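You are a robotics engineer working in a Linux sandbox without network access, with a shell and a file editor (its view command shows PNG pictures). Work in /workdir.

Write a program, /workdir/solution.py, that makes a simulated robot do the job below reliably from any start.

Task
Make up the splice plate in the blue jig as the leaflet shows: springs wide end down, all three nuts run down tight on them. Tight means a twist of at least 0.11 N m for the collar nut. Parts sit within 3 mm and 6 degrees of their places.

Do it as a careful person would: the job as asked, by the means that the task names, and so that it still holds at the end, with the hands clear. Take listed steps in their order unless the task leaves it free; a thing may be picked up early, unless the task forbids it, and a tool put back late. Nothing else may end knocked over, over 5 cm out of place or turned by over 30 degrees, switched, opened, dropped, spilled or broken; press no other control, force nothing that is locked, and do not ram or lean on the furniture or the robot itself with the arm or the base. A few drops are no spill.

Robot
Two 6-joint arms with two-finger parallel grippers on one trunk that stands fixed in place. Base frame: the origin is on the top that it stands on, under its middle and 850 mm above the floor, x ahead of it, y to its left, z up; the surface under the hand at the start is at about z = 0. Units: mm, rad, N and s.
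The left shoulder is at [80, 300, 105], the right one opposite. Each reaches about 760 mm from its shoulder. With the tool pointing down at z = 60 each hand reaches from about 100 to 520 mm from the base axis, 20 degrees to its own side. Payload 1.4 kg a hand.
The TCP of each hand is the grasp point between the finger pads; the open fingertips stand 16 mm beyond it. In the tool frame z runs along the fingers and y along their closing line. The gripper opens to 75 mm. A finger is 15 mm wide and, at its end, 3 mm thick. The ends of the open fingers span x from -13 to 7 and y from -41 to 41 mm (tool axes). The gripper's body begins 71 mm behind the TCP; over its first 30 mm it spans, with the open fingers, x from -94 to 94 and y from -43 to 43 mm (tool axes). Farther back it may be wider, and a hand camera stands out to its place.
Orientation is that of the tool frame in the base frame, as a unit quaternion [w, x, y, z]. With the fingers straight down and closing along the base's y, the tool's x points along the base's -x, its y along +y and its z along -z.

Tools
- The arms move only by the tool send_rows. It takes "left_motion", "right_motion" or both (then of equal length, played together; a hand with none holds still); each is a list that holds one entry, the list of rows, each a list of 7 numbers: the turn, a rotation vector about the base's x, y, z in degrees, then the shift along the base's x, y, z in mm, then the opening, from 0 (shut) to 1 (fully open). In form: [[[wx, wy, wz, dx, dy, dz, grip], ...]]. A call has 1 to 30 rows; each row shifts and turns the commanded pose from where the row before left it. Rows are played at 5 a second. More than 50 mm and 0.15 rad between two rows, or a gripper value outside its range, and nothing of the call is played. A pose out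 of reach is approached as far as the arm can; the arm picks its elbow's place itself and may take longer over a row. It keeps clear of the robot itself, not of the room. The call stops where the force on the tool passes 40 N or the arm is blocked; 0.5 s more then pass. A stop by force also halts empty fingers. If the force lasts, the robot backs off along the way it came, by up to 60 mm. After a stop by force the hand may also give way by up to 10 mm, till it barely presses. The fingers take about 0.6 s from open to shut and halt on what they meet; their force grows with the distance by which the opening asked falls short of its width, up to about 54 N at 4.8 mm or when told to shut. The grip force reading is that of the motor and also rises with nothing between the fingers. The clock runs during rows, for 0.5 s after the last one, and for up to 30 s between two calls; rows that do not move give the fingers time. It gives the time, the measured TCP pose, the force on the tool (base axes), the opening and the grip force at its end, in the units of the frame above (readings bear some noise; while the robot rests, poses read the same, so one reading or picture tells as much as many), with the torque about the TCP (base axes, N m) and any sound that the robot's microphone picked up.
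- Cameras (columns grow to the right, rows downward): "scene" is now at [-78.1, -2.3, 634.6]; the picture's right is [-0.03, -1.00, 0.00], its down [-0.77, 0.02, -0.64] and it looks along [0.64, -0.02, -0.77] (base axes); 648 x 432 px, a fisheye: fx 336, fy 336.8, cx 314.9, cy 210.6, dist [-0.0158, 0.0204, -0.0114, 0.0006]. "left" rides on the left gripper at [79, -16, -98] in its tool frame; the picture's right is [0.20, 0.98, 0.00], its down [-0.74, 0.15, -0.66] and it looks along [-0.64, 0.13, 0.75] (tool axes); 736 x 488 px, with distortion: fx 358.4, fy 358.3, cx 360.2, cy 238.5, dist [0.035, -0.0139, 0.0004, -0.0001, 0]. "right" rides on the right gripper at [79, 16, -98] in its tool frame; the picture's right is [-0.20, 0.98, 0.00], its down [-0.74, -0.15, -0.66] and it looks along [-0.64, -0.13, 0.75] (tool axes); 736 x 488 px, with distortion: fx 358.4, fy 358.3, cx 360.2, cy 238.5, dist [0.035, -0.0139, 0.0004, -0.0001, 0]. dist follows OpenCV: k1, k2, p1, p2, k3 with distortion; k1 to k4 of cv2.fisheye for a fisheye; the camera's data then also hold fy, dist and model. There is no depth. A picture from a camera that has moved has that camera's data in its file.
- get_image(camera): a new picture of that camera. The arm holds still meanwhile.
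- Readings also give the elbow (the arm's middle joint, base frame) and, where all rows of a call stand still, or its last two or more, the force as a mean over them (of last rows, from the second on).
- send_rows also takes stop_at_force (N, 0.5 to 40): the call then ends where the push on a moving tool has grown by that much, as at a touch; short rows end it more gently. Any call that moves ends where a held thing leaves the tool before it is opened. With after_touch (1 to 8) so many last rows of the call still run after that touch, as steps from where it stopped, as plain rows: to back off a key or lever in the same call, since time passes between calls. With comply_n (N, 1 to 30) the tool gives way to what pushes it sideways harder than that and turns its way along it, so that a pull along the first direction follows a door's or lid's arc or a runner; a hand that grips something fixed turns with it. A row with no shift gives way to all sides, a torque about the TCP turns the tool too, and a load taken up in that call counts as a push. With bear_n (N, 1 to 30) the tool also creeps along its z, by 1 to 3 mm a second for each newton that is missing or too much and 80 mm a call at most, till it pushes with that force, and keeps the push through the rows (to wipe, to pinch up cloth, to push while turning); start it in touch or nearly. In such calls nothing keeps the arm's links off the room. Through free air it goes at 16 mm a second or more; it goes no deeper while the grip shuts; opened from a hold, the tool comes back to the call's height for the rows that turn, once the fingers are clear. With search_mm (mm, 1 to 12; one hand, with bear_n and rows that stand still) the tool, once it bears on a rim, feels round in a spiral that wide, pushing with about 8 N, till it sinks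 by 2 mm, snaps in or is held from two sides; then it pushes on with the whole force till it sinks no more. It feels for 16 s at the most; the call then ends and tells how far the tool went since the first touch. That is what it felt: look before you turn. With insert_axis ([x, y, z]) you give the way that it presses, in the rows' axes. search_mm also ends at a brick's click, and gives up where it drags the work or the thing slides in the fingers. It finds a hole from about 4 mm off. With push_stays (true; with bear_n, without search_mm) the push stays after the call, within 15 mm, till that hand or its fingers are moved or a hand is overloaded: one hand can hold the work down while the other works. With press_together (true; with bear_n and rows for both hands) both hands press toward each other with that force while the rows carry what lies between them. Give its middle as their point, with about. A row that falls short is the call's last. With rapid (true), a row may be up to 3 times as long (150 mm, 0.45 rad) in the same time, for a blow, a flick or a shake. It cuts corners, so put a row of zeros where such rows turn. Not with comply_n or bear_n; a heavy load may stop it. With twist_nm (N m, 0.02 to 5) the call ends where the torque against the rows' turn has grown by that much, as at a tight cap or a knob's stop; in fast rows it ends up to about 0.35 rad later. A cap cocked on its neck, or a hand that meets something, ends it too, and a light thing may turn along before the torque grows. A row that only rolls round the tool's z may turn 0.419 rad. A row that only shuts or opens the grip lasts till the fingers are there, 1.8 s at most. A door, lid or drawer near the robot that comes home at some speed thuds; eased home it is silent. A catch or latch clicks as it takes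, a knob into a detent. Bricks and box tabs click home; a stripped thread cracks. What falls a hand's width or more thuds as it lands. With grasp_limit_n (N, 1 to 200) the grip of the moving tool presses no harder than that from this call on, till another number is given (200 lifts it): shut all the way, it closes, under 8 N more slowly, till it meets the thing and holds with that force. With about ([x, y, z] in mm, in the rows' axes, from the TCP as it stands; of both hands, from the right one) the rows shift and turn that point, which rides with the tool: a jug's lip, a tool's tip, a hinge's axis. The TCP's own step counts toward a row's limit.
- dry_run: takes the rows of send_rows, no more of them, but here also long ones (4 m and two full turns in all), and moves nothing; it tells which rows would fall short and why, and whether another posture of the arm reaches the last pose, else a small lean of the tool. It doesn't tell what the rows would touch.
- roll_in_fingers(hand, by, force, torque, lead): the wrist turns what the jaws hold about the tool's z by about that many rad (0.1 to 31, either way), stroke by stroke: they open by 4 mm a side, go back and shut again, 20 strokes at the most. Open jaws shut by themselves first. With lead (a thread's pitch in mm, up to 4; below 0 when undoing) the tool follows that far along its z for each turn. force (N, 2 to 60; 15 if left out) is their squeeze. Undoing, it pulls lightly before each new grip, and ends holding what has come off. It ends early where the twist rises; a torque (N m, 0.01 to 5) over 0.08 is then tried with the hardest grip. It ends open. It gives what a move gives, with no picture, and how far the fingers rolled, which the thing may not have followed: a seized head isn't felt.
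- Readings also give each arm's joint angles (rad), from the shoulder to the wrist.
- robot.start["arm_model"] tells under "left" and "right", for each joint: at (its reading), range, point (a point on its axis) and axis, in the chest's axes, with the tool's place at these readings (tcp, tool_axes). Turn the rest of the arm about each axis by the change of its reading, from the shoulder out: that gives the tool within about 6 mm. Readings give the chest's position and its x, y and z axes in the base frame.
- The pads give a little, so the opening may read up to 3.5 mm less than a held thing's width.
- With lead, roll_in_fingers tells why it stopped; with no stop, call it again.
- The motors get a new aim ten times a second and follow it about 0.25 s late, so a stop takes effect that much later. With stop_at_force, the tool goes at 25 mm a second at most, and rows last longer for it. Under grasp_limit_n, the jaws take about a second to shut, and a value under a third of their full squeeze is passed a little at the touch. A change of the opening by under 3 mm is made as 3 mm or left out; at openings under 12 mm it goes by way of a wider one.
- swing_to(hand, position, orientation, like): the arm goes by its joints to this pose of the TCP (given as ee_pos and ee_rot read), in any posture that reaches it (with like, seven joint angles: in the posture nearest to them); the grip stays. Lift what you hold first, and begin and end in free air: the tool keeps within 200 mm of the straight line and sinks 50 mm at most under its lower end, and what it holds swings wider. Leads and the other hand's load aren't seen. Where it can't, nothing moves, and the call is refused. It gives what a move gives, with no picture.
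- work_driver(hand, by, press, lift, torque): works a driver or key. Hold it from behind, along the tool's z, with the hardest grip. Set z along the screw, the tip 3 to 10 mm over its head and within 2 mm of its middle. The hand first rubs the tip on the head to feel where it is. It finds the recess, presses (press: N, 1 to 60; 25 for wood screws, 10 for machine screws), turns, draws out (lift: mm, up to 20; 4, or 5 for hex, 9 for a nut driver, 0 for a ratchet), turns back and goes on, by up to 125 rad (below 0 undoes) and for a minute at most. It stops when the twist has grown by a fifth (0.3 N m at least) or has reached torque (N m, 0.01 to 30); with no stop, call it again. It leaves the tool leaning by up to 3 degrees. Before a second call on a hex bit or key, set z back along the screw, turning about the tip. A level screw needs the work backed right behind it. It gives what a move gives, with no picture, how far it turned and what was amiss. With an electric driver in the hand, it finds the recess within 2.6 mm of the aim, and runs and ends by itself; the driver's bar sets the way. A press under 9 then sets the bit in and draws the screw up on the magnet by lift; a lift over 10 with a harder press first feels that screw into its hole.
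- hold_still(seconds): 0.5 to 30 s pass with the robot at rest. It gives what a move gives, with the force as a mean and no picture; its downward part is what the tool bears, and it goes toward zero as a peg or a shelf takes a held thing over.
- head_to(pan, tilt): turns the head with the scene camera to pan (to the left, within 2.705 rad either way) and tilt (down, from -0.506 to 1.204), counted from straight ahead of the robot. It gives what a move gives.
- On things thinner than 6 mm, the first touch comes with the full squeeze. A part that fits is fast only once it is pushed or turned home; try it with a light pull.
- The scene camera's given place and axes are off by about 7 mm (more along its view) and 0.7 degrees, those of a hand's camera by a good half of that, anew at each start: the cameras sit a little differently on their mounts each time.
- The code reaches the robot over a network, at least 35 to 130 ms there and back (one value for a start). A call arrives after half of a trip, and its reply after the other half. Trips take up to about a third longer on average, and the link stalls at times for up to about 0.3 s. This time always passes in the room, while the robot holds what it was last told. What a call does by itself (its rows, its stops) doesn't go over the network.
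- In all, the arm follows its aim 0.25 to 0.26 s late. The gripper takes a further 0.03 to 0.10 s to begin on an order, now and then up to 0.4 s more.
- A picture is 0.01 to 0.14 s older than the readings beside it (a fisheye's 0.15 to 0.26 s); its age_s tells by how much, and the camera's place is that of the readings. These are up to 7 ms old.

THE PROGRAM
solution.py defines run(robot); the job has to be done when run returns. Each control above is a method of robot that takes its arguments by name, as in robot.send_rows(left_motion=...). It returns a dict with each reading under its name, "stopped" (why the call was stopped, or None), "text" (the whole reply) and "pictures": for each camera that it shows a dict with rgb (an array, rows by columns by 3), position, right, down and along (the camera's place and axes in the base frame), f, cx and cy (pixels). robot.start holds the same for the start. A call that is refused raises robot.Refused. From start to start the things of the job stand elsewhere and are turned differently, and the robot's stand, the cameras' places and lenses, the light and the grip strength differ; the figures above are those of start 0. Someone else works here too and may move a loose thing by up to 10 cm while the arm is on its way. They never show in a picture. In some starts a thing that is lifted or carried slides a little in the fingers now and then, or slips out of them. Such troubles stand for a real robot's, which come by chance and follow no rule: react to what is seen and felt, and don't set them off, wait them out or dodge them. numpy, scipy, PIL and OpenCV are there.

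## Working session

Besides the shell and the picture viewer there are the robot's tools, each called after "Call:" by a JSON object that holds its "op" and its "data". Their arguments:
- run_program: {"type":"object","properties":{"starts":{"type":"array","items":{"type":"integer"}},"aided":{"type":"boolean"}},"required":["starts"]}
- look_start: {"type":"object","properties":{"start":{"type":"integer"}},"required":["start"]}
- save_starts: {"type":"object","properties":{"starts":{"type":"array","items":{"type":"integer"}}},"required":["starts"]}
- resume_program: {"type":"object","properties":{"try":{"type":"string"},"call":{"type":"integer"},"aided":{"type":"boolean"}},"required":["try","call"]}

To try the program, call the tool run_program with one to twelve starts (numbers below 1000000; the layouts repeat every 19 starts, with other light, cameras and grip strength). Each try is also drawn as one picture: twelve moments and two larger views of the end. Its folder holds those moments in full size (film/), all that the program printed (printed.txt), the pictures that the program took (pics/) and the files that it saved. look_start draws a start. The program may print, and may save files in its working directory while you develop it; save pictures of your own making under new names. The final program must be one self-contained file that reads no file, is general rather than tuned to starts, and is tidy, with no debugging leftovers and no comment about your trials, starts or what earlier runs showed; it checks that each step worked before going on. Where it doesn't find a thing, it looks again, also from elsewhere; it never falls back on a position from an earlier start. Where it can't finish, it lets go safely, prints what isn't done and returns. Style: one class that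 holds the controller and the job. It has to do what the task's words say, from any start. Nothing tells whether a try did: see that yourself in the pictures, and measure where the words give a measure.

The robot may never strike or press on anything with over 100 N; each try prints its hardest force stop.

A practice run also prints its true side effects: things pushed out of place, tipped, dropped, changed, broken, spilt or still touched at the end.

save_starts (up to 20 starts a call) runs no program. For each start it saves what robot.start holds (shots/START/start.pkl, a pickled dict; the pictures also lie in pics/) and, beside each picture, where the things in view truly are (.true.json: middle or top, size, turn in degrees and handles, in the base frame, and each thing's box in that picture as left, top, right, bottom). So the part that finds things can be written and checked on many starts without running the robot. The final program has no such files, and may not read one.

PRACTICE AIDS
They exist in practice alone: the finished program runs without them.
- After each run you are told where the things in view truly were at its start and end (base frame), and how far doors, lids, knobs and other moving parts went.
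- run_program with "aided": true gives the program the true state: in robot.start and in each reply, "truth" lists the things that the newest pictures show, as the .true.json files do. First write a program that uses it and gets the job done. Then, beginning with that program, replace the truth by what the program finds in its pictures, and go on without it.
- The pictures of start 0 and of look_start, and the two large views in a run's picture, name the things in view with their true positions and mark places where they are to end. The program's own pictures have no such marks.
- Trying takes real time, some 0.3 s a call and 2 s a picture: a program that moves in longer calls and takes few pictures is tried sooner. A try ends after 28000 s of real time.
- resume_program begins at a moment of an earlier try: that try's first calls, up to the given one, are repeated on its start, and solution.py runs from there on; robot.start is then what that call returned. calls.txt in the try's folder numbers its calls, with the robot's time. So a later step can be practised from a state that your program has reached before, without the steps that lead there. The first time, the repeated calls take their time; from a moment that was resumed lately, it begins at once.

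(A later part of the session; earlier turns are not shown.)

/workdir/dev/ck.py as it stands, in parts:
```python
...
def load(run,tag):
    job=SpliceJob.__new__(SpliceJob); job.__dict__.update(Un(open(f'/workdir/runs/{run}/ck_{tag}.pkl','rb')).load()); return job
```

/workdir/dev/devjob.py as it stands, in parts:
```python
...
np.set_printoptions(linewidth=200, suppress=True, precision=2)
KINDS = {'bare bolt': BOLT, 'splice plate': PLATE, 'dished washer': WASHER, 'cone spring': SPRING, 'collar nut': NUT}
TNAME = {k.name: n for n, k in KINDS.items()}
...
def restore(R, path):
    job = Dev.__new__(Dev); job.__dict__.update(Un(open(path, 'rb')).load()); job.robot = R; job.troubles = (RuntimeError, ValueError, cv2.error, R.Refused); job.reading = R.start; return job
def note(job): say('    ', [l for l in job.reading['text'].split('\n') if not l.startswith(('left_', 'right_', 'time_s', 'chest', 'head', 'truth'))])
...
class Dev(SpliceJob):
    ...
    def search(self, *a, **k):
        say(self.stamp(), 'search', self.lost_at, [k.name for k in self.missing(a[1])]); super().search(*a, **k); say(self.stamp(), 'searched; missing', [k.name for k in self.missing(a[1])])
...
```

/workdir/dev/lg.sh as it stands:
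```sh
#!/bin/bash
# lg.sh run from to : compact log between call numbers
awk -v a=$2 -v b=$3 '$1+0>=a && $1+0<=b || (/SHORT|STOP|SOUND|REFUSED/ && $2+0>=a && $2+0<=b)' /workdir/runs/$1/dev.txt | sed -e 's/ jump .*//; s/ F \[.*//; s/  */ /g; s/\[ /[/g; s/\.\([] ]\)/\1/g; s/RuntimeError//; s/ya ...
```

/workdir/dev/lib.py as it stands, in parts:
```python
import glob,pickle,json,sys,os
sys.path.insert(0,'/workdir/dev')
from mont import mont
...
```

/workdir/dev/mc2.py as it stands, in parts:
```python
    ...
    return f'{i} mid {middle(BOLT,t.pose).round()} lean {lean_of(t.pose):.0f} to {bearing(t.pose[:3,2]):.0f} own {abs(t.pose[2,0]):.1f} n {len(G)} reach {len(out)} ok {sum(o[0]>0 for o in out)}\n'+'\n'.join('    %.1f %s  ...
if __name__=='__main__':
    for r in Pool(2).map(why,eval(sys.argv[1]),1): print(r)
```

```bash
cd /workdir; cp -r dev/src_015 /tmp/ 2>/dev/null; for d in runs/015_*; do echo "== $d $(grep -c ATTEMPT $d/dev.txt) attempts"; grep -E "TROUBLE|FORGET|REFUSED|STOP|SOUND" $d/dev.txt | sed -e 's/RuntimeError//; s/  */ /g' | cut -c1-170; done
```

```text
== runs/015_start57 16 attempts
 STOP 240 send_rows stopped in row 5 (left hand): the held thing left the tool; the commanded pose is now the measured one
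 240 t379 TROUBLE ('the washer slipped out of the fingers') ['attempt', 'lift', 'glide', 'play']
 STOP 621 send_rows stopped in row 5 (left hand): the torque grew by the amount asked; the commanded pose is now the measured one
 STOP 629 send_rows stopped in row 11 (left hand): the torque grew by the amount asked; the commanded pose is now the measured one
 STOP 758 send_rows stopped in row 4 (left hand): the torque grew by the amount asked; the commanded pose is now the measured one
 STOP 765 send_rows stopped in row 11 (left hand): the torque grew by the amount asked; the commanded pose is now the measured one
 STOP 888 send_rows stopped in row 6 (left hand): the torque grew by the amount asked; the commanded pose is now the measured one
 STOP 896 send_rows stopped in row 11 (left hand): the torque grew by the amount asked; the commanded pose is now the measured one
== runs/015_start58 21 attempts
 STOP 758 send_rows stopped in row 8 (left hand): the torque grew by the amount asked; the commanded pose is now the measured one
 STOP 766 send_rows stopped in row 12 (left hand): the torque grew by the amount asked; the commanded pose is now the measured one
 STOP 892 send_rows stopped in row 14 (left hand): the torque grew by the amount asked; the commanded pose is now the measured one
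 STOP 900 send_rows stopped in row 12 (left hand): the torque grew by the amount asked; the commanded pose is now the measured one
 STOP 988 send_rows stopped in row 13 (right hand): the torque grew by the amount asked; the commanded pose is now the measured one
 STOP 996 send_rows stopped in row 3 (right hand): the torque grew by the amount asked; the commanded pose is now the measured one
== runs/015_start59 16 attempts
 STOP 713 send_rows stopped in row 4 (left hand): the torque grew by the amount asked; the commanded pose is now the measured one
 STOP 720 send_rows stopped in row 5 (left hand): the torque grew by the amount asked; the commanded pose is now the measured one
 STOP 837 send_rows stopped in row 17 (left hand): the torque grew by the amount asked; the commanded pose is now the measured one
 STOP 845 send_rows stopped in row 12 (left hand): the torque grew by the amount asked; the commanded pose is now the measured one
 STOP 931 send_rows stopped in row 7 (right hand): the torque grew by the amount asked; the commanded pose is now the measured one
 STOP 938 send_rows stopped in row 12 (right hand): the torque grew by the amount asked; the commanded pose is now the measured one
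== runs/015_start60 21 attempts
 618 t750 TROUBLE ('the fingers closed badly on the nut') ['attempt', 'take', 'take']
 STOP 727 send_rows stopped in row 5 (left hand): the torque grew by the amount asked; the commanded pose is now the measured one
 STOP 735 send_rows stopped in row 11 (left hand): the torque grew by the amount asked; the commanded pose is now the measured one
 750 t973 TROUBLE ('the fingers closed badly on the nut') ['attempt', 'take', 'take']
 STOP 851 send_rows stopped in row 4 (left hand): the torque grew by the amount asked; the commanded pose is now the measured one
 STOP 858 send_rows stopped in row 11 (left hand): the torque grew by the amount asked; the commanded pose is now the measured one
 STOP 949 send_rows stopped in row 16 (right hand): the torque grew by the amount asked; the commanded pose is now the measured one
 STOP 957 send_rows stopped in row 12 (right hand): the torque grew by the amount asked; the commanded pose is now the measured one
== runs/015_start62 17 attempts
 STOP 683 send_rows stopped in row 10 (left hand): the held thing left the tool; the commanded pose is now the measured one
 683 t999 TROUBLE ('the left arm was stopped: stopped in row 10 (left hand): the held thing left the tool; the commanded pose is now the measured one') ['attempt', 'run_d
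 STOP 698 send_rows stopped in row 3 (left hand): the torque grew by the amount asked; the commanded pose is now the measured one
 STOP 706 send_rows stopped in row 11 (left hand): the torque grew by the amount asked; the commanded pose is now the measured one
 STOP 792 send_rows stopped in row 9 (left hand): the torque grew by the amount asked; the commanded pose is now the measured one
 STOP 800 send_rows stopped in row 11 (left hand): the torque grew by the amount asked; the commanded pose is now the measured one
 STOP 911 send_rows stopped in row 8 (left hand): the torque grew by the amount asked; the commanded pose is now the measured one
 STOP 919 send_rows stopped in row 11 (left hand): the torque grew by the amount asked; the commanded pose is now the measured one
== runs/015_start64 15 attempts
 STOP 632 send_rows stopped in row 7 (left hand): the torque grew by the amount asked; the commanded pose is now the measured one
 STOP 640 send_rows stopped in row 12 (left hand): the torque grew by the amount asked; the commanded pose is now the measured one
 STOP 756 send_rows stopped in row 14 (left hand): the torque grew by the amount asked; the commanded pose is now the measured one
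 STOP 763 send_rows stopped in row 11 (left hand): the torque grew by the amount asked; the commanded pose is now the measured one
 STOP 850 send_rows stopped in row 12 (right hand): the torque grew by the amount asked; the commanded pose is now the measured one
 STOP 856 send_rows stopped in row 4 (right hand): the torque grew by the amount asked; the commanded pose is now the measured one
== runs/015_start65 18 attempts
 STOP 688 send_rows stopped in row 7 (left hand): the torque grew by the amount asked; the commanded pose is now the measured one
 STOP 696 send_rows stopped in row 12 (left hand): the torque grew by the amount asked; the commanded pose is now the measured one
 STOP 808 send_rows stopped in row 5 (left hand): the torque grew by the amount asked; the commanded pose is now the measured one
 STOP 815 send_rows stopped in row 11 (left hand): the torque grew by the amount asked; the commanded pose is now the measured one
 STOP 929 send_rows stopped in row 14 (right hand): the torque grew by the amount asked; the commanded pose is now the measured one
 STOP 937 send_rows stopped in row 11 (right hand): the torque grew by the amount asked; the commanded pose is now the measured one
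== runs/015_start68 20 attempts
 STOP 759 send_rows stopped in row 4 (left hand): the torque grew by the amount asked; the commanded pose is now the measured one
 STOP 767 send_rows stopped in row 3 (left hand): the torque grew by the amount asked; the commanded pose is now the measured one
 STOP 879 send_rows stopped in row 7 (left hand): the torque grew by the amount asked; the commanded pose is now the measured one
 STOP 887 send_rows stopped in row 11 (left hand): the torque grew by the amount asked; the commanded pose is now the measured one
 STOP 1048 send_rows stopped in row 4 (left hand): the torque grew by the amount asked; the commanded pose is now the measured one
 STOP 1056 send_rows stopped in row 11 (left hand): the torque grew by the amount asked; the commanded pose is now the measured one
== runs/015_start70 16 attempts
 STOP 671 send_rows stopped in row 11 (left hand): the torque grew by the amount asked; the commanded pose is now the measured one
 STOP 679 send_rows stopped in row 12 (left hand): the torque grew by the amount asked; the commanded pose is now the measured one
 STOP 768 send_rows stopped in row 16 (right hand): the torque grew by the amount asked; the commanded pose is now the measured one
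 STOP 774 send_rows stopped in row 4 (right hand): the torque grew by the amount asked; the commanded pose is now the measured one
 STOP 860 send_rows stopped in row 5 (right hand): the torque grew by the amount asked; the commanded pose is now the measured one
 STOP 868 send_rows stopped in row 12 (right hand): the torque grew by the amount asked; the commanded pose is now the measured one
== runs/015_start73 28 attempts
 STOP 704 send_rows stopped in row 4 (left hand): the torque grew by the amount asked; the commanded pose is now the measured one
 STOP 711 send_rows stopped in row 3 (left hand): the torque grew by the amount asked; the commanded pose is now the measured one
 STOP 824 send_rows stopped in row 11 (left hand): the torque grew by the amount asked; the commanded pose is now the measured one
 STOP 832 send_rows stopped in row 12 (left hand): the torque grew by the amount asked; the commanded pose is now the measured one
 898 t1270 TROUBLE ('the nut is no longer on its bolt') ['attempt', 'run_down', 'regrip', 'check_nut', 'check_nut']
 924 t1321 FORGET 0.49 nut [ 4.8 -56.8 49.3] lean 178.5 yaw -34 | true [ 4. -57. 49.] tilt 180 yaw 26.0
 924 t1321 TROUBLE ('the nut is no longer where it was seen') ['attempt', 'approach', 'locate', 'locate']
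 945 t1368 FORGET 0.73 nut [ 4.6 -58.1 49.5] lean 180.0 yaw -40 | true [ 4. -57. 49.] tilt 180 yaw 26.0
 945 t1368 TROUBLE ('the nut is no longer where it was seen') ['attempt', 'take', 'take', 'locate', 'locate']
 967 t1418 FORGET 0.55 nut [ 5.6 -55.5 48.7] lean 180.0 yaw -20 | true [ 4. -57. 49.] tilt 180 yaw 26.0
 967 t1418 TROUBLE ('the nut is no longer where it was seen') ['attempt', 'take', 'take', 'locate', 'locate']
 994 t1476 FORGET 0.63 nut [ 4.2 -57.2 49.3] lean 179.8 yaw -36 | true [ 4. -57. 49.] tilt 180 yaw 26.0
 994 t1476 TROUBLE ('the nut is no longer where it was seen') ['attempt', 'approach', 'locate', 'locate']
1025 t1535 FORGET 0.76 nut [ 5.9 -56.4 49.1] lean 180.0 yaw -20 | true [ 4. -57. 49.] tilt 180 yaw 26.0
1025 t1535 TROUBLE ('the nut is no longer where it was seen') ['attempt', 'take', 'take', 'locate', 'locate']
1056 t1603 FORGET 0.65 nut [ 3.6 -58.1 48.7] lean 179.9 yaw -22 | true [ 4. -57. 49.] tilt 180 yaw 26.0
1056 t1603 TROUBLE ('the nut is no longer where it was seen') ['attempt', 'approach', 'locate', 'locate']
1086 t1667 FORGET 0.67 nut [ 4.3 -57.3 49.5] lean 179.8 yaw -35 | true [ 4. -57. 49.] tilt 180 yaw 26.0
1086 t1667 TROUBLE ('the nut is no longer where it was seen') ['attempt', 'approach', 'locate', 'locate']
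 STOP 1259 send_rows stopped in row 15 (left hand): the torque grew by the amount asked; the commanded pose is now the measured one
 STOP 1267 send_rows stopped in row 3 (left hand): the torque grew by the amount asked; the commanded pose is now the measured one
== runs/015_start74 51 attempts
 208 t427 FORGET 0.41 bolt [-100.6 311. 12.8] lean 103.3 yaw 94 | true [-99. 234. 38.] tilt 0 yaw 102.0
 208 t427 TROUBLE ('the bolt is no longer where it was seen') ['attempt', 'approach', 'locate', 'locate']
 STOP 354 send_rows stopped in row 3 (right hand): the held thing left the tool; the commanded pose is now the measured one
 354 t603 TROUBLE ('the washer slipped out of the fingers') ['attempt', 'lift', 'glide', 'play']
 368 t622 TROUBLE ('the fingers closed badly on the washer') ['attempt', 'take', 'take']
 380 t639 TROUBLE ('the fingers closed badly on the washer') ['attempt', 'take', 'take']
 396 t661 TROUBLE ('the fingers closed badly on the washer') ['attempt', 'take', 'take']
 410 t683 TROUBLE ('the fingers closed badly on the washer') ['attempt', 'take', 'take']
 442 t721 TROUBLE ('the washer does not go down to its seat') ['attempt', 'lower_washer']
 517 t822 FORGET 1.00 washer [ 0.7 0.3 47.3] lean 0.2 yaw 120 | true [ 5. -6. 60.] tilt 90 yaw 58.0
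 517 t822 TROUBLE ('the washer has not stayed at its place') ['attempt', 'release']
 655 t1024 TROUBLE ('the washer has swung in the fingers') ['attempt', 'lower_washer']
 691 t1066 TROUBLE ('the fingers closed badly on the washer') ['attempt', 'take', 'take']
 724 t1106 TROUBLE ('the washer does not go down to its seat') ['attempt', 'lower_washer']
 757 t1147 TROUBLE ('the fingers closed badly on the washer') ['attempt', 'take', 'take']
 800 t1192 TROUBLE ('the washer does not go down to its seat') ['attempt', 'lower_washer']
 STOP 847 send_rows stopped in row 1 (right hand): the held thing left the tool; the commanded pose is now the measured one
 847 t1248 TROUBLE ('the washer slipped out of the fingers') ['attempt', 'lower_washer', 'advance', 'advance', 'play']
 STOP 968 send_rows stopped in row 1 (right hand): the held thing left the tool; the commanded pose is now the measured one
 968 t1392 TROUBLE ('the spring slipped out of the fingers') ['attempt', 'enter', 'advance', 'advance', 'play']
1259 t1697 FORGET 1.00 nut [ -22.2 -180.4 19.5] lean 0.3 yaw 33 | true [ -64. -142. 19.] tilt 0 yaw -86.0
1259 t1697 TROUBLE ('the nut is no longer where it was seen') ['attempt', 'take', 'take', 'locate', 'locate']
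1271 t1719 TROUBLE ('the fingers closed badly on the nut') ['attempt', 'take', 'take']
 STOP 1311 send_rows stopped in row 1 (left hand): the force on the tool passed its limit at 40 N (the readings are from after the stop); the commanded pose is now the me
1311 t1781 TROUBLE ('the left arm was stopped: stopped in row 1 (left hand): the force on the tool passed its limit at 40 N (the readings are from after the stop); the co
 STOP 1390 send_rows stopped in row 9 (left hand): the torque grew by the amount asked; the commanded pose is now the measured one
 STOP 1398 send_rows stopped in row 12 (left hand): the torque grew by the amount asked; the commanded pose is now the measured one
1412 t1950 TROUBLE ('the fingers closed badly on the nut') ['attempt', 'take', 'take']
1450 t2006 TROUBLE ('the nut is no longer on its bolt') ['attempt', 'run_down', 'regrip', 'check_nut', 'check_nut']
 STOP 1531 send_rows stopped in row 7 (left hand): the torque grew by the amount asked; the commanded pose is now the measured one
 STOP 1539 send_rows stopped in row 12 (left hand): the torque grew by the amount asked; the commanded pose is now the measured one
1546 t2179 FORGET 0.76 nut [ 110.7 -414.2 17.3] lean 0.3 yaw 18 | true [ 149. -437. 7.] tilt 0 yaw -143.0
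1546 t2179 TROUBLE ('the nut is no longer where it was seen') ['attempt', 'approach', 'locate', 'locate']
 STOP 1579 send_rows stopped in row 7 (right hand): the held thing left the tool; the commanded pose is now the measured one
1579 t2225 TROUBLE ('the right arm was stopped: stopped in row 7 (right hand): the held thing left the tool; the commanded pose is now the measured one') ['attempt', 'run
 STOP 1602 send_rows stopped in row 7 (right hand): the held thing left the tool; the commanded pose is now the measured one
1602 t2256 TROUBLE ('the right arm was stopped: stopped in row 7 (right hand): the held thing left the tool; the commanded pose is now the measured one') ['attempt', 'run
 STOP 1637 send_rows stopped in row 7 (right hand): the held thing left the tool; the commanded pose is now the measured one
1637 t2314 TROUBLE ('the right arm was stopped: stopped in row 7 (right hand): the held thing left the tool; the commanded pose is now the measured one') ['attempt', 'run
 STOP 1660 send_rows stopped in row 6 (right hand): the held thing left the tool; the commanded pose is now the measured one
1660 t2346 TROUBLE ('the right arm was stopped: stopped in row 6 (right hand): the held thing left the tool; the commanded pose is now the measured one') ['attempt', 'run
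 STOP 1681 send_rows stopped in row 6 (right hand): the held thing left the tool; the commanded pose is now the measured one
1681 t2375 TROUBLE ('the right arm was stopped: stopped in row 6 (right hand): the held thing left the tool; the commanded pose is now the measured one') ['attempt', 'run
 STOP 1711 send_rows stopped in row 5 (right hand): the held thing left the tool; the commanded pose is now the measured one
1711 t2421 TROUBLE ('the right arm was stopped: stopped in row 5 (right hand): the held thing left the tool; the commanded pose is now the measured one') ['attempt', 'run
 STOP 1741 send_rows stopped in row 1 (right hand): the held thing left the tool; the commanded pose is now the measured one
1741 t2465 TROUBLE ('the right arm was stopped: stopped in row 1 (right hand): the held thing left the tool; the commanded pose is now the measured one') ['attempt', 'run
 STOP 1764 send_rows stopped in row 4 (right hand): the held thing left the tool; the commanded pose is now the measured one
1764 t2499 TROUBLE ('the right arm was stopped: stopped in row 4 (right hand): the held thing left the tool; the commanded pose is now the measured one') ['attempt', 'run
1765 t2499 TROUBLE in recover Cap()
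== runs/015_start75 26 attempts
 78 t170 FORGET 1.00 bolt [190.7 270.7 61.8] lean 0.3 yaw 56 | true [184. 270. 38.] tilt 0 yaw -105.0
 78 t170 TROUBLE ('the bolt is no longer where it was seen') ['attempt', 'lay_down', 'locate', 'locate']
 344 t461 TROUBLE ('the fingers closed badly on the washer') ['attempt', 'take', 'take']
 STOP 780 send_rows stopped in row 12 (left hand): the held thing left the tool; the commanded pose is now the measured one
 780 t1005 TROUBLE ('the left arm was stopped: stopped in row 12 (left hand): the held thing left the tool; the commanded pose is now the measured one') ['attempt', 'run_
 STOP 795 send_rows stopped in row 4 (left hand): the torque grew by the amount asked; the commanded pose is now the measured one
 STOP 803 send_rows stopped in row 12 (left hand): the torque grew by the amount asked; the commanded pose is now the measured one
 STOP 915 send_rows stopped in row 7 (left hand): the torque grew by the amount asked; the commanded pose is now the measured one
 STOP 922 send_rows stopped in row 12 (left hand): the torque grew by the amount asked; the commanded pose is now the measured one
 STOP 971 send_rows stopped in row 14 (right hand): the held thing left the tool; the commanded pose is now the measured one
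 971 t1316 TROUBLE ('the nut slipped out of the fingers') ['attempt', 'lay_down', 'travel', 'route', 'sweep', 'play']
1005 t1363 FORGET 1.00 nut [ 31.6 -181.9 28.4] lean 39.4 yaw 115 | true [ 21. -181. 19.] tilt 0 yaw 56.0
1005 t1363 TROUBLE ('the nut is no longer where it was seen') ['attempt', 'lay_down', 'locate', 'locate']
 STOP 1093 send_rows stopped in row 14 (left hand): the torque grew by the amount asked; the commanded pose is now the measured one
 STOP 1100 send_rows stopped in row 12 (left hand): the torque grew by the amount asked; the commanded pose is now the measured one
```

```bash
cd /workdir; python - <<'EOF'
import pickle
L=pickle.load(open('runs/015_start58/log.pkl','rb'))
e=L[-1][3]
print(e.keys()); 
for t in e['truth'][:4]: print(t)
EOF
ls runs/015_start58 | head -30; cat dev/tr.py
```

```text
dict_keys(['stopped', 'text', 'taken', 'truth'])
{'name': 'splice plate', 'centre': [280.0, 96.0, 40.0], 'size': [250.0, 48.0, 6.0], 'yaw': 90.0, 'tilt': 0, 'foot_top_z': [37.0, 43.0]}
{'name': 'dished washer', 'centre': [281.0, 197.0, 44.0], 'size': [36.0, 36.0, 3.0], 'yaw': 56.0, 'tilt': 0, 'foot_top_z': [43.0, 46.0]}
{'name': 'bare bolt', 'centre': [280.0, 100.0, 52.0], 'size': [34.0, 12.0, 52.0], 'yaw': 88.0, 'tilt': 0, 'foot_top_z': [26.0, 78.0]}
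{'name': 'dished washer', 'centre': [282.0, 99.0, 44.0], 'size': [36.0, 36.0, 3.0], 'yaw': 58.0, 'tilt': 0, 'foot_top_z': [43.0, 46.0]}
calls.txt
ck_bolt-100.pkl
ck_bolt0.pkl
ck_bolt100.pkl
ck_nut-100.pkl
ck_nut0.pkl
ck_nut100.pkl
ck_plate0.pkl
ck_spring-100.pkl
ck_spring0.pkl
ck_spring100.pkl
ck_washer-100.pkl
ck_washer0.pkl
ck_washer100.pkl
dev.txt
film
film.png
log.pkl
pics
printed.txt
solution.py
views.pkl
# tr.py run side name n0 n1 : truth of nearest thing of that name to the tool, per call, in read tool frame too
import pickle,sys,numpy as np
from scipy.spatial.transform import Rotation as Ro
np.set_printoptions(linewidth=200,suppress=True,precision=1)
run,side,nm,a,b=sys.argv[1],{'l':'left','r':'right'}[sys.argv[2]],sys.argv[3],int(sys.argv[4]),int(sys.argv[5])
for name,n,k,e,_ in pickle.load(open(f'/workdir/runs/{run}/log.pkl','rb')):
    if a<=n<=b and side+'_ee_pos' in e:
        p=np.array(e[side+'_ee_pos']); q=e[side+'_ee_rot']; R=Ro.from_quat([*q[1:],q[0]]).as_matrix()
        T=[t for t in e.get('truth',[]) if nm in t['name'] and 'tilt' in t]; t=min(T,key=lambda t:np.linalg.norm(t['centre']-p)) if T else None
        yaw=np.degrees(np.arctan2(-R[1,0],-R[0,0]))
        print(n,'%.0f'%e['time_s'],p,'yaw %.0f'%yaw,'F',np.array(e[side+'_wrist_force']),'w',e[side+'_width'],t and ('| %s tilt %s yaw %.0f rel %s %.0f'%(np.array(t['centre']).astype(int),t['tilt'],t['yaw'],(t['centre']-p)@R,(t['yaw']-yaw+180)%360-180)),e['stopped'] or '')
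```

```bash
cd /workdir; cat > dev/drift.py <<'EOF'
# drift.py run : history of the offsets of parts near their seats (truth), with the program's phase
import pickle,sys,numpy as np,re
JIGS={0:(280,100),1:(280,100),2:(280,0),3:(280,100),4:(230,50),5:(280,500),6:(230,150),7:(280,50),8:(230,100),9:(280,150),10:(280,100),11:(280,150),12:(230,100),13:(230,0),14:(230,200),15:(230,50),16:(280,150),17:(280,100),18:(280,200)}
Z={'splice plate':40,'dished washer':44,'cone spring':57}
def hist(run):
    J=np.array([*JIGS[int(run.split('start')[1])%19],0]); H={}
    ph=[(int(l.split()[0]),l.split()[3][0]+l.split()[4][:-2]) for l in open(f'/workdir/runs/{run}/dev.txt') if 'ATTEMPT' in l]
    for name,n,k,e,_ in pickle.load(open(f'/workdir/runs/{run}/log.pkl','rb')):
        for t in e.get('truth',[]):
            if t['name'] in Z:
                c=np.array(t['centre'])-J; p=0 if 'plate' in t['name'] else int(round(c[1]/100))*100
                if abs(c[2]-Z[t['name']])<=1 and abs(c[0])<8 and abs(c[1]-p)<9 and abs(p)<=100:
                    h=H.setdefault((t['name'].split()[1],p),[]); o=(int(c[0]),int(c[1]-p))
                    if not h or h[-1][2]!=o: h.append((n,[q for m,q in ph if m<=n][-1],o))
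    return H
if __name__=='__main__':
  for run in sys.argv[1:]:
    run=run.split('/')[-1]; print('==',run)
    for k,h in hist(run).items():
        if max(np.hypot(*x[2]) for x in h[-3:])>2.3: print('  ',k,' '.join('%d%s%s'%(n,p,str(o).replace(' ','')) for n,p,o in h[-9:]))
EOF
python dev/drift.py runs/015_*
```

```text
== 015_start57
== 015_start58
   ('plate', 0) 706n100(0,-4) 766n100(-1,-4) 820n0(0,-4) 827n0(0,-3) 842n0(0,-4) 937n-100(0,-3) 975n-100(0,-4) 987n-100(0,-3) 988n-100(0,-4)
   ('washer', 100) 765n100(0,-3) 766n100(1,-3) 823n0(0,-3) 827n0(1,-2) 842n0(1,-3) 937n-100(1,-2) 975n-100(1,-3) 987n-100(1,-2) 988n-100(1,-3)
   ('washer', 0) 431w0(2,-2) 516s100(1,-2) 519s100(2,-2) 766n100(1,-2) 820n0(2,-1) 842n0(2,-2) 937n-100(2,-1)
   ('spring', 100) 514s100(-1,2) 518s100(-2,2) 519s100(-1,2) 642s-100(-2,2) 644s-100(-1,2) 647s-100(-2,2) 648s-100(-1,2) 672s-100(-2,2) 674s-100(-1,2)
   ('spring', 0) 842n0(2,-2) 843n0(1,-2) 848n0(2,-2) 849n0(1,-2) 855n0(2,-2) 856n0(1,-2) 863n0(2,-2) 864n0(1,-2) 937n-100(1,-1)
   ('spring', -100) 820n0(2,0) 821n0(3,0) 823n0(2,0) 842n0(3,0) 843n0(2,0) 844n0(2,-1) 848n0(3,-1) 849n0(2,-1) 937n-100(2,0)
== 015_start59
   ('washer', 100) 373w100(1,-2) 650n100(0,-2) 652n100(1,-2) 653n100(0,-2) 660n100(1,-2) 687n100(1,-3) 776n0(1,-2) 790n0(1,-3)
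== 015_start60
   ('washer', 0) 320w0(0,0) 378w-100(0,1) 488s0(1,1) 507s0(3,2) 520s0(2,2) 697n100(2,1)
   ('spring', 100) 571s-100(4,0) 572s-100(3,0) 690n100(2,0) 704n100(3,0) 708n100(2,0) 785n0(3,0) 786n0(2,0) 957n-100(3,0) 958n-100(2,0)
== 015_start62
   ('spring', -100) 745n0(-3,0) 751n0(-2,0) 765n0(-2,-1) 854n-100(-3,-1) 878n-100(-2,-1) 879n-100(-3,-1) 885n-100(-2,-1) 886n-100(-3,-1) 893n-100(-2,-1)
== 015_start64
== 015_start65
== 015_start68
   ('washer', 100) 398w100(1,-1) 531s100(2,-1) 713n100(3,-1) 714n100(2,-2) 715n100(2,-1) 728n100(2,-2) 767n100(2,-1) 848n0(2,-2)
   ('washer', 0) 447w0(1,-2) 735n100(1,-3) 759n100(0,-3) 767n100(1,-2) 823n0(2,-2) 827n0(1,-2)
   ('spring', 100) 729n100(2,-1) 730n100(3,-1) 734n100(2,-1) 736n100(3,-1) 740n100(2,-1) 823n0(2,0) 835n0(2,-1) 1055n-100(3,-1) 1056n-100(2,-1)
== 015_start70
== 015_start73
   ('spring', -100) 585s-100(1,0) 586s-100(2,2) 601s-100(2,1) 608s-100(0,-2) 612s-100(0,-1) 613s-100(1,1) 711n100(2,0) 896n-100(1,-3) 1239n-100(1,-4)
== 015_start74
   ('washer', 0) 1451n0(4,-1) 1452n0(2,-1) 1515n0(2,-2) 1571n-100(2,-1) 1572n-100(2,-2) 1734n-100(2,-1) 1741n-100(2,-2) 1756n-100(2,-1) 1758n-100(2,-2)
   ('washer', -100) 895w-100(1,1) 1066s-100(1,2) 1095s-100(1,1) 1110s-100(2,1) 1175s-100(2,2) 1208s-100(1,2) 1447n0(2,2) 1465n0(2,1)
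== 015_start75
   ('washer', 100) 325w100(-2,0) 327w100(-2,-1) 328w100(2,-2) 493s100(1,-2) 503s100(0,-2) 507s100(1,-2) 510s100(0,-3) 555s0(1,-3) 556s0(0,-3)
```

```bash
cd /workdir; cat > /tmp/h.py <<'EOF'
import sys; sys.path.insert(0,'/workdir/dev')
from drift import *
import glob
for r in sorted(glob.glob('/workdir/runs/015_*')):
    r=r.split('/')[-1]; H=hist(r); print(r)
    for k,h in H.items():
        # last value within each phase
        d={}
        for n,p,o in h: d[p]=o
        out=[];last=None
        for p,o in d.items():
            if o!=last: out.append(p+str(o).replace(' ',''))
            last=o
        print('   ',k[0][0]+str(k[1]),' '.join(out))
EOF
python /tmp/h.py
```

```text
015_start57
    p0 p0(0,0) w0(-1,0) n-100(0,0)
    w100 w100(-1,0) n100(0,0)
    w0 w0(-1,1) s0(0,2) s-100(-1,2) n0(0,2)
    w-100 w-100(2,0) s-100(1,1) n100(0,1)
    s100 s100(1,0) n100(2,0)
    s0 s0(0,2) n100(0,1) n-100(0,2)
    s-100 s-100(1,1) n0(0,1)
015_start58
    p0 p0(0,-1) w100(-1,-4) s0(0,-4) s-100(-1,-4) n0(0,-4)
    w100 w100(1,-3) s100(0,-3) n100(1,-3)
    w0 w0(2,-2) n100(1,-2) n0(2,-2) n-100(2,-1)
    w-100 w-100(1,0) n100(0,0) n0(2,0)
    s100 s100(-1,2)
    s0 s0(2,-2) s-100(1,-2) n-100(1,-1)
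    s-100 s-100(1,-1) n0(2,-1) n-100(2,0)
015_start59
    p0 p0(0,-1) n100(-1,-1) n0(0,-1)
    w100 w100(1,-2) n100(1,-3)
    w0 w0(0,-2) s0(1,0) n100(0,-1) n0(1,-1)
    w-100 w-100(-1,0) n100(-2,-1) n0(-1,0)
    s100 s100(-1,0) n100(-1,-1)
    s0 s0(1,-2) n100(0,-2) n0(1,-2)
    s-100 s-100(0,0) n100(-1,0) n0(0,1)
015_start60
    p0 p0(0,-1) w-100(-1,0) s100(0,0) n100(-1,-1) n0(0,-1)
    w100 w100(-1,-1) w-100(-2,0) s100(-1,-1)
    w0 w0(0,0) w-100(0,1) s0(2,2) n100(2,1)
    w-100 w-100(2,1) s-100(3,-1) n100(2,-1) n0(1,-1) n-100(2,-1)
    s100 s100(3,0) n100(2,0)
    s0 s0(3,1) n100(3,0) n0(-1,0)
    s-100 s-100(1,-1) n100(0,-1)
015_start62
    p0 p0(1,1) s100(0,1) n100(0,2) n0(0,1)
    w100 w100(-1,-1) n100(-1,0) n0(0,-1) n-100(-1,-1)
    w0 w0(-1,0) s0(0,0) s-100(-1,0) n100(-1,1) n0(-1,0)
    w-100 w-100(0,0) n100(-2,1) n0(-2,0)
    s100 s100(-1,-1) n100(-1,0) n0(-1,-1)
    s0 s0(1,1) n100(1,2) n-100(1,1)
    s-100 s-100(-1,-1) n100(-3,0) n0(-2,-1)
015_start64
    p0 p0(0,0)
    w100 w100(1,-2)
    w0 w0(1,0)
    w-100 w-100(1,0) s-100(0,0) n100(0,-1) n0(1,0)
    s100 s100(1,-3) n100(-1,0) n0(-1,-1) n-100(-1,0)
    s0 s0(1,-2) n100(0,-2) n0(1,-2)
    s-100 s-100(1,0) n0(2,0)
015_start65
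    p0 p0(0,-1) w0(-1,0) s0(-1,1) n0(-1,0)
    w100 w100(1,1) s0(0,1) n100(1,1)
    w0 w0(0,1) s0(0,2) n100(-1,2) n0(0,2) n-100(0,1)
    w-100 w-100(2,1) s-100(1,2) n100(0,2) n-100(1,2)
    s100 s100(0,0)
    s0 s0(1,-1)
    s-100 s-100(1,0) n100(0,0) n0(1,0) n-100(1,1)
015_start68
    p0 p0(0,1) w0(0,0)
    w100 w100(1,-1) s100(2,-1) n0(2,-2)
    w0 w0(1,-2)
    w-100 w-100(1,0) s100(0,0) n100(1,-1) n0(0,0) n-100(1,0)
    s100 s100(3,0) n100(2,-1)
    s0 s0(0,-2) n100(1,-2) n0(0,-2) n-100(1,-2)
    s-100 s-100(0,1) n100(1,1) n0(0,2) n-100(1,2)
015_start70
    p0 p0(0,-1)
    w100 w100(1,0) n0(2,0)
    w0 w0(0,-1)
    w-100 w-100(0,-1) n100(-2,-1) n0(-1,-1)
    s100 s100(1,0)
    s0 s0(1,-1) n100(0,-1) n0(1,-1)
    s-100 s-100(0,-1) n100(-2,-1) n0(-1,0) n-100(-1,-1)
015_start73
    p0 p0(-1,0) s100(0,0) n-100(0,-1)
    w100 w100(2,1) s100(3,0) n100(2,0) n0(2,-1)
    w0 w0(0,1) s0(0,2) n100(1,2) n0(0,1) n-100(1,1)
    w-100 w-100(-1,1) s0(-1,2) s-100(1,3) n100(2,2) n0(1,2) n-100(2,1)
    s100 s100(0,0) n100(-2,0) n0(-1,0) n-100(-2,-1)
    s0 s0(1,0) n0(1,-1)
    s-100 s-100(1,1) n100(2,0) n-100(1,-4)
015_start74
    p0 p0(-1,-1) n0(0,-1)
    w100 w100(-1,0) w0(-1,1) s-100(-1,0)
    w0 w-100(2,-1) s-100(1,-1) n100(1,-2) n0(2,-2)
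    w-100 w-100(1,1) s-100(1,2) n0(2,1)
    s100 s100(-1,1)
    s0 s0(-1,0) n100(-1,-1) n-100(0,-1)
    s-100 s-100(2,2) n0(0,1)
015_start75
    p0 p0(0,-1) w100(0,-2) n100(-1,-2) n0(0,-2)
    w100 w100(2,-2) s100(0,-3)
    w0 w0(3,0) s0(2,1) n0(1,0)
    w-100 w-100(-1,0) s-100(1,-2) n100(0,-2)
    s100 s100(1,-2) s0(1,-1) n100(1,-2)
    s0 s0(1,-1)
    s-100 s-100(1,-1) n100(0,-1)
```

```bash
cd /workdir; cat > dev/seatstat.py <<'EOF'
import re,sys,glob,numpy as np
np.set_printoptions(linewidth=200,suppress=True,precision=2)
num=lambda s:np.array(list(map(float,s.split())))
D={}
for r in sorted(sum([glob.glob(f'/workdir/runs/{a}_*') for a in sys.argv[1:]],[])):
    L=open(r+'/dev.txt').read().split('\n'); side=lean=None
    for i,l in enumerate(L):
        m=re.search(r"plan (\w+) (\S+) \('(\w)', 'lean', (-?\d+)",l)
        if m: side,lean=m[3],int(m[4])
        m=re.search(r'(let go|seat [\d.]+|load [\d.]+ d \[.*?\]) (\w+) \[(.*?)\] lean (\S+).*true \[(.*?)\]',l)
        if m:
            k,b,t=m[2],num(m[3]),num(m[5]); p=round(t[1]/100)*100
            if abs(t[0])<6 and abs(t[1]-p)<6 and t[2]<70 and k in('plate','washer','spring'):
                D.setdefault((k,m[1].split()[0]),[]).append((side=='l',p,*(b-t)[:2],t[0],t[1]-p,b[0],b[1]-p))
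for k,v in sorted(D.items()):
    v=np.array(v,float)
    for s in (1,0):
        w=v[v[:,0]==s]
        if len(w): print(k,'LR'[1-s],len(w),'believed-true',w[:,2:4].mean(0),w[:,2:4].std(0),'| true off',w[:,4:6].mean(0),w[:,4:6].std(0),'| believed off',w[:,6:8].mean(0),w[:,6:8].std(0))
EOF
python dev/seatstat.py 015; grep -n "ATTEMPT" runs/015_start58/dev.txt | head -14
```

```text
('plate', 'let') R 13 believed-true [0.12 0.57] [0.65 0.9 ] | true off [-0.08 -0.46] [0.47 0.75] | believed off [0.05 0.11] [0.31 0.6 ]
('plate', 'load') R 13 believed-true [0.28 0.65] [0.46 1.1 ] | true off [ 0.08 -0.15] [0.62 1.41] | believed off [0.35 0.5 ] [0.43 1.24]
('plate', 'seat') R 13 believed-true [ 0.19 -0.34] [0.54 0.62] | true off [-0.08 -0.46] [0.47 0.75] | believed off [ 0.12 -0.8 ] [0.4  0.48]
('spring', 'let') R 49 believed-true [-0.19 -0.17] [1.6  1.45] | true off [0.37 0.24] [1.57 1.61] | believed off [0.18 0.07] [0.56 0.58]
('spring', 'load') R 49 believed-true [-0.07 -0.19] [1.55 1.38] | true off [0.16 0.43] [1.73 1.76] | believed off [0.09 0.24] [1.54 1.47]
('spring', 'seat') R 50 believed-true [-0.52 -0.06] [1.08 1.01] | true off [0.34 0.24] [1.57 1.59] | believed off [-0.18  0.18] [1.58 1.28]
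('washer', 'let') R 42 believed-true [-0.11  0.52] [1.19 0.9 ] | true off [ 0.45 -0.38] [1.35 1.09] | believed off [0.34 0.14] [0.66 0.78]
('washer', 'load') R 44 believed-true [0.23 0.45] [1.16 1.43] | true off [ 0.3  -0.27] [1.36 1.25] | believed off [0.52 0.17] [1.15 1.5 ]
('washer', 'seat') R 44 believed-true [-0.18  0.25] [0.84 0.87] | true off [ 0.55 -0.32] [1.39 1.1 ] | believed off [ 0.37 -0.07] [1.41 1.  ]
20:  85 t263 ATTEMPT bolt 100.0 cpu 115
31: 118 t299 ATTEMPT bolt 100.0 cpu 119
42: 149 t335 ATTEMPT bolt 100.0 cpu 123
57: 187 t373 ATTEMPT bolt 0.0 cpu 125
68: 219 t409 ATTEMPT bolt 0.0 cpu 128
83: 256 t450 ATTEMPT bolt -100.0 cpu 130
98: 294 t486 ATTEMPT plate 0.0 cpu 131
115: 337 t534 ATTEMPT washer 100.0 cpu 133
131: 377 t579 ATTEMPT washer 100.0 cpu 134
142: 395 t598 ATTEMPT washer 100.0 cpu 135
145: 396 t599 ATTEMPT washer 0.0 cpu 135
163: 435 t646 ATTEMPT washer -100.0 cpu 136
181: 474 t690 ATTEMPT spring 100.0 cpu 137
199: 522 t742 ATTEMPT spring 0.0 cpu 138
```

```bash
cd /workdir; dev/lg.sh 015_start58 294 397; python dev/tr.py 015_start58 l plate 360 396 | awk '{print}' | cut -c1-150
```

```text
 294 t486 ATTEMPT plate 0.0 cpu 131
 294 t486 plan plate 0.0 (left, lean, 0, lvl, 3, bite, 6, open, 67, give, 0.0, direct)
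 297 t494 locate 0.85 plate [-0.1 293 27 ] lean 0.4 yaw 90 | true [0 293 27] tilt 0 yaw -90
 299 t496 locate 0.85 plate [0.4 293.6 26.8] lean 0.9 yaw 90 | true [0 293 27] tilt 0 yaw -90
 303 t499 adv 4 short 0.1 miss [0 0.2 0.1]
 304 t501 width 47.9
 308 t512 load 0.66 d [-0 -0 -0 0 0 -0] plate [-1.8 -6.4 113.6] lean 0.9 yaw -89 | true [-2 -8 112] tilt 1 yaw 91
 314 t516 adv 6 short 0.0 miss [0.9 0.1 0 ]
 315 t516 load 0.70 d [0 0 -0 0 0 -0] plate [0.2 0.5 88.3] lean 0.1 yaw -90 | true [-1 -2 86] tilt 2 yaw 90
 321 t521 adv 6 short 0.5 miss [0.3 -0.2 0.5]
 327 t526 adv 6 short 0.2 miss [0.6 0.1 0.2]
 328 t526 load 0.77 d [0 -0 -0 -0 -0 0] plate [0.3 0.5 46 ] lean 0.1 yaw -90 | true [0 -1 46] tilt 2 yaw 90
 332 t529 adv 4 short 10.2 miss [0.4 0.4 10.4]
 335 t533 let go plate [0.4 0.4 40.4] lean 0.1 yaw -90 | true [0 -1 40] tilt 0 yaw 90
 336 t533 seat 0.74 plate [0.6 -1.4 40 ] lean 0.4 yaw 90 | true [0 -1 40] tilt 0 yaw 90
 336 t533 FITTED plate 0.0 [(plate, [0, -1, 40], 0, 90), (bolt, [0, 0, 52], 0, 90)]
 337 t534 ATTEMPT washer 100.0 cpu 133
 337 t534 plan washer 100.0 (left, lean, -10, lvl, 1.5, bite, 4, open, 55, give, 0.0, direct)
 339 t540 locate 0.82 washer [0.4 -254.9 22.4] lean 0.0 yaw -0 | true [0 -255 23] tilt 0 yaw -90
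 341 t542 locate 0.82 washer [0.8 -253.7 22.1] lean 0.1 yaw 0 | true [0 -255 23] tilt 0 yaw -90
 344 t545 adv 3 short 0.5 miss [-0.6 0.4 0.4]
 345 t548 width 35.1
 349 t557 load 0.67 d [-0 0 0 0 3 0] washer [4.8 102 112.4] lean 2.5 yaw 149 | true [3 102 117] tilt 1 yaw 59
 349 t557 bolt False bolt [0.7 99.7 52 ] lean 0.1 yaw 90 | true [0 100 52] tilt 0 yaw -89
 355 t561 adv 6 short -1.0 miss [0 -0.6 -1 ]
 356 t561 load 0.60 d [-0 0 0 0 0 0] washer [0.9 100.4 85.6] lean 0.3 yaw 150 | true [-1 101 91] tilt 4 yaw 60
 363 t567 adv 7 short -0.1 miss [0.4 -0.6 -0.1]
 368 t570 adv 5 short -0.3 miss [0.7 -0.6 -0.3]
 369 t570 load 0.65 d [-0 0 0 -0 -0 -0] washer [0.6 99.3 48.9] lean 0.3 yaw 150 | true [-2 100 54] tilt 4 yaw 60
 370 t571 adv 1 short 0.3 miss [0.2 -0 0.3]
 376 t579 let go washer [0.2 100.3 46.7] lean 0.0 yaw 150 | true [-3 99 44] tilt 0 yaw 60
 377 t579 seat 0.55 washer [-3.2 99.8 44.5] lean 0.0 yaw 90 | true [-3 99 44] tilt 0 yaw 60
 377 t579 ATTEMPT washer 100.0 cpu 134
 377 t579 plan washer 100.0 (left, lean, 0, lvl, 1.5, bite, 4, open, 55, give, 0.0, direct)
 379 t582 locate 1.00 washer [-3.6 100 44.4] lean 0.1 yaw 0 | true [-3 99 44] tilt 0 yaw 60
 381 t584 locate 1.00 washer [-2.2 100 43 ] lean 0.2 yaw -0 | true [-3 99 44] tilt 0 yaw 60
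 385 t587 adv 4 short 3.9 miss [-0.5 -0.9 4 ]
 386 t590 width 34.9
 386 t590 adv 0 short -5.5 miss [-2.1 1.5 -5.5]
 387 t590 load 0.55 d [-2 0 0 -0 1 0] washer [-1.1 102.1 42.4] lean 0.9 yaw -0 | true [-2 101 44] tilt 0 yaw 55
 387 t590 adv 0 short -4.3 miss [-0.9 2.2 -4.3]
 394 t598 let go washer [0.6 98 47 ] lean 0.4 yaw -0 | true [1 97 45] tilt 0 yaw 55
 395 t598 seat 0.60 washer [0.8 97.4 44.5] lean 0.2 yaw 90 | true [1 97 45] tilt 0 yaw 55
 395 t598 ATTEMPT washer 100.0 cpu 135
 395 t598 FITTED washer 100.0 [(bolt, [-1, 99, 52], 0, -90), (washer, [1, 97, 45], 0, 55)]
 396 t599 ATTEMPT washer 0.0 cpu 135
 396 t599 plan washer 0.0 (right, lean, 0, lvl, 1.5, bite, 4, open, 55, give, 0.0, direct)
360 564 [278.8 192.8  91.3] yaw -31 F [ 2.9 -1.6 -0.2] w 35.1 | [280  99  40] tilt 0 yaw 90 rel [-52.2 -82.2  44.3] 121 
361 565 [279.5 192.9  89.8] yaw -30 F [ 0.7 -1.6  0.5] w 35.1 | [280  99  40] tilt 0 yaw 90 rel [-51.2 -82.7  42.9] 120 
362 566 [278.8 193.4  87.2] yaw -31 F [-1.2  1.   0.8] w 35.1 | [280  99  40] tilt 0 yaw 90 rel [-52.2 -82.5  40.1] 121 
363 567 [279.3 192.8  86.5] yaw -31 F [-0.9  0.3  1.7] w 35.1 | [280  99  40] tilt 0 yaw 90 rel [-51.3 -82.2  39.6] 121 
364 568 [278.3 193.2  79.6] yaw -31 F [-0.4  1.   2.3] w 35.1 | [280  99  40] tilt 0 yaw 90 rel [-51.9 -81.8  32.6] 121 
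365 568 [277.9 193.   71.1] yaw -31 F [1.  1.7 0.3] w 35.1 | [280  99  40] tilt 0 yaw 90 rel [-51.5 -81.   24.2] 121 
366 569 [278.5 193.2  66.5] yaw -31 F [ 1.1 -0.9  1.1] w 35.1 | [280  99  40] tilt 0 yaw 90 rel [-50.9 -81.3  19.6] 121 
367 570 [278.2 193.8  63.1] yaw -30 F [ 1.5 -0.4  1. ] w 35.1 | [280  99  40] tilt 0 yaw 90 rel [-51.  -81.6  16.2] 120 
368 570 [278.7 193.1  61.6] yaw -31 F [-3.9  2.5 -1.2] w 35.1 | [280  99  40] tilt 0 yaw 90 rel [-50.9 -80.8  14.6] 121 
370 571 [278.2 193.8  60.1] yaw -31 F [ 1.6 -1.4  0. ] w 35.1 | [280  99  40] tilt 0 yaw 90 rel [-51.6 -81.1  12.8] 121 
371 572 [278.1 193.5  60.1] yaw -31 F [ 1.7 -1.1  1.5] w 35.1 | [280  99  40] tilt 0 yaw 90 rel [-51.7 -80.7  12.8] 121 
372 574 [278.2 194.4  59.4] yaw -31 F [0.7 0.2 1.6] w 35.1 | [280  99  40] tilt 0 yaw 90 rel [-51.6 -81.6  12.6] 121 
373 575 [278.2 194.2  59.4] yaw -31 F [0.4 0.  0.5] w 35.1 | [280  99  40] tilt 0 yaw 90 rel [-51.6 -81.3  12.6] 121 
374 576 [278.6 195.   59.7] yaw -31 F [0.3 0.  2.4] w 49.1 | [279  97  40] tilt 0 yaw 90 rel [-51.9 -84.6  12. ] 121 
375 578 [282.9 192.4  82.6] yaw -31 F [ 0.6 -0.3 -1.2] w 49.1 | [279  97  40] tilt 0 yaw 90 rel [-48.6 -85.5  35.5] 121 
376 579 [284.5 190.  113.4] yaw -31 F [ 0.8  0.1 -2.2] w 49.1 | [279  97  40] tilt 0 yaw 90 rel [-48.4 -85.6  66.3] 121 
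378 582 [273.7 195.6 112.3] yaw -1 F [ 2.6 -1.9  1.4] w 55.1 | [279  97  40] tilt 0 yaw 90 rel [ -2.9 -99.3  71.5] 91 
380 584 [276.3 195.1  68.9] yaw -0 F [-0.1 -1.   1.3] w 55.1 | [279  97  40] tilt 0 yaw 90 rel [ -1.3 -98.3  28.4] 90 
382 585 [276.5 195.4  60.9] yaw -0 F [-0.7 -0.2  0.9] w 55.1 | [279  97  40] tilt 0 yaw 90 rel [ -1.3 -98.6  20.2] 90 
383 586 [277.7 194.5  58.9] yaw -0 F [0.1 1.3 3.1] w 55.1 | [279  97  40] tilt 0 yaw 90 rel [ -0.1 -97.5  18.7] 90 
384 586 [277.4 194.   58. ] yaw 0 F [ 1.6  1.3 12.5] w 55.0 | [279  97  40] tilt 0 yaw 90 rel [ -0.1 -96.9  18.6] 90 
385 587 [277.4 193.7  58.1] yaw 0 F [-2.2  2.6  6.2] w 55.0 | [279  97  40] tilt 0 yaw 90 rel [ -0.3 -96.6  18.7] 90 
386 590 [277.1 196.1  58.7] yaw 0 F [ 3.2 -1.2  8.5] w 34.9 | [279  96  40] tilt 0 yaw 90 rel [  -0.3 -100.2   18.4] 90 
388 591 [278.2 193.4  59.2] yaw -0 F [-2.7  1.7 -1.4] w 34.9 | [279  96  40] tilt 0 yaw 90 rel [  0.2 -97.4  19.4] 90 
389 592 [278.9 192.8  61. ] yaw 1 F [ 1.2  0.1 -2.1] w 34.9 | [279  96  40] tilt 0 yaw 90 rel [  2.4 -96.7  21.1] 89 
390 593 [279.7 192.3  62.4] yaw 1 F [-1.7  1.  -2.4] w 34.9 | [279  96  40] tilt 0 yaw 90 rel [  3.3 -96.2  22.4] 89 
391 594 [278.7 191.8  63.5] yaw 0 F [ 1.1 -0.3 -0.1] w 34.9 | [279  96  40] tilt 0 yaw 90 rel [  1.9 -95.7  23.6] 90 
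392 595 [279.4 192.5  63.2] yaw 0 F [ 2.4 -1.1  0.1] w 49.0 | [279  96  40] tilt 0 yaw 90 rel [  2.8 -96.4  23.3] 90 
393 597 [279.4 192.   86.4] yaw 0 F [ 0.3 -0.5 -2.1] w 49.0 | [279  96  40] tilt 0 yaw 90 rel [  4.3 -95.9  46.4] 90 
394 598 [279.2 192.4 117.7] yaw 0 F [-0.1  0.6 -2.8] w 49.0 | [279  96  40] tilt 0 yaw 90 rel [  6.2 -96.2  77.7] 90 
396 599 [279.  192.5 117.9] yaw 0 F [ 0.3  0.5 -2.4] w 49.0 | [279  96  40] tilt 0 yaw 90 rel [  6.  -96.3  77.9] 90 
```

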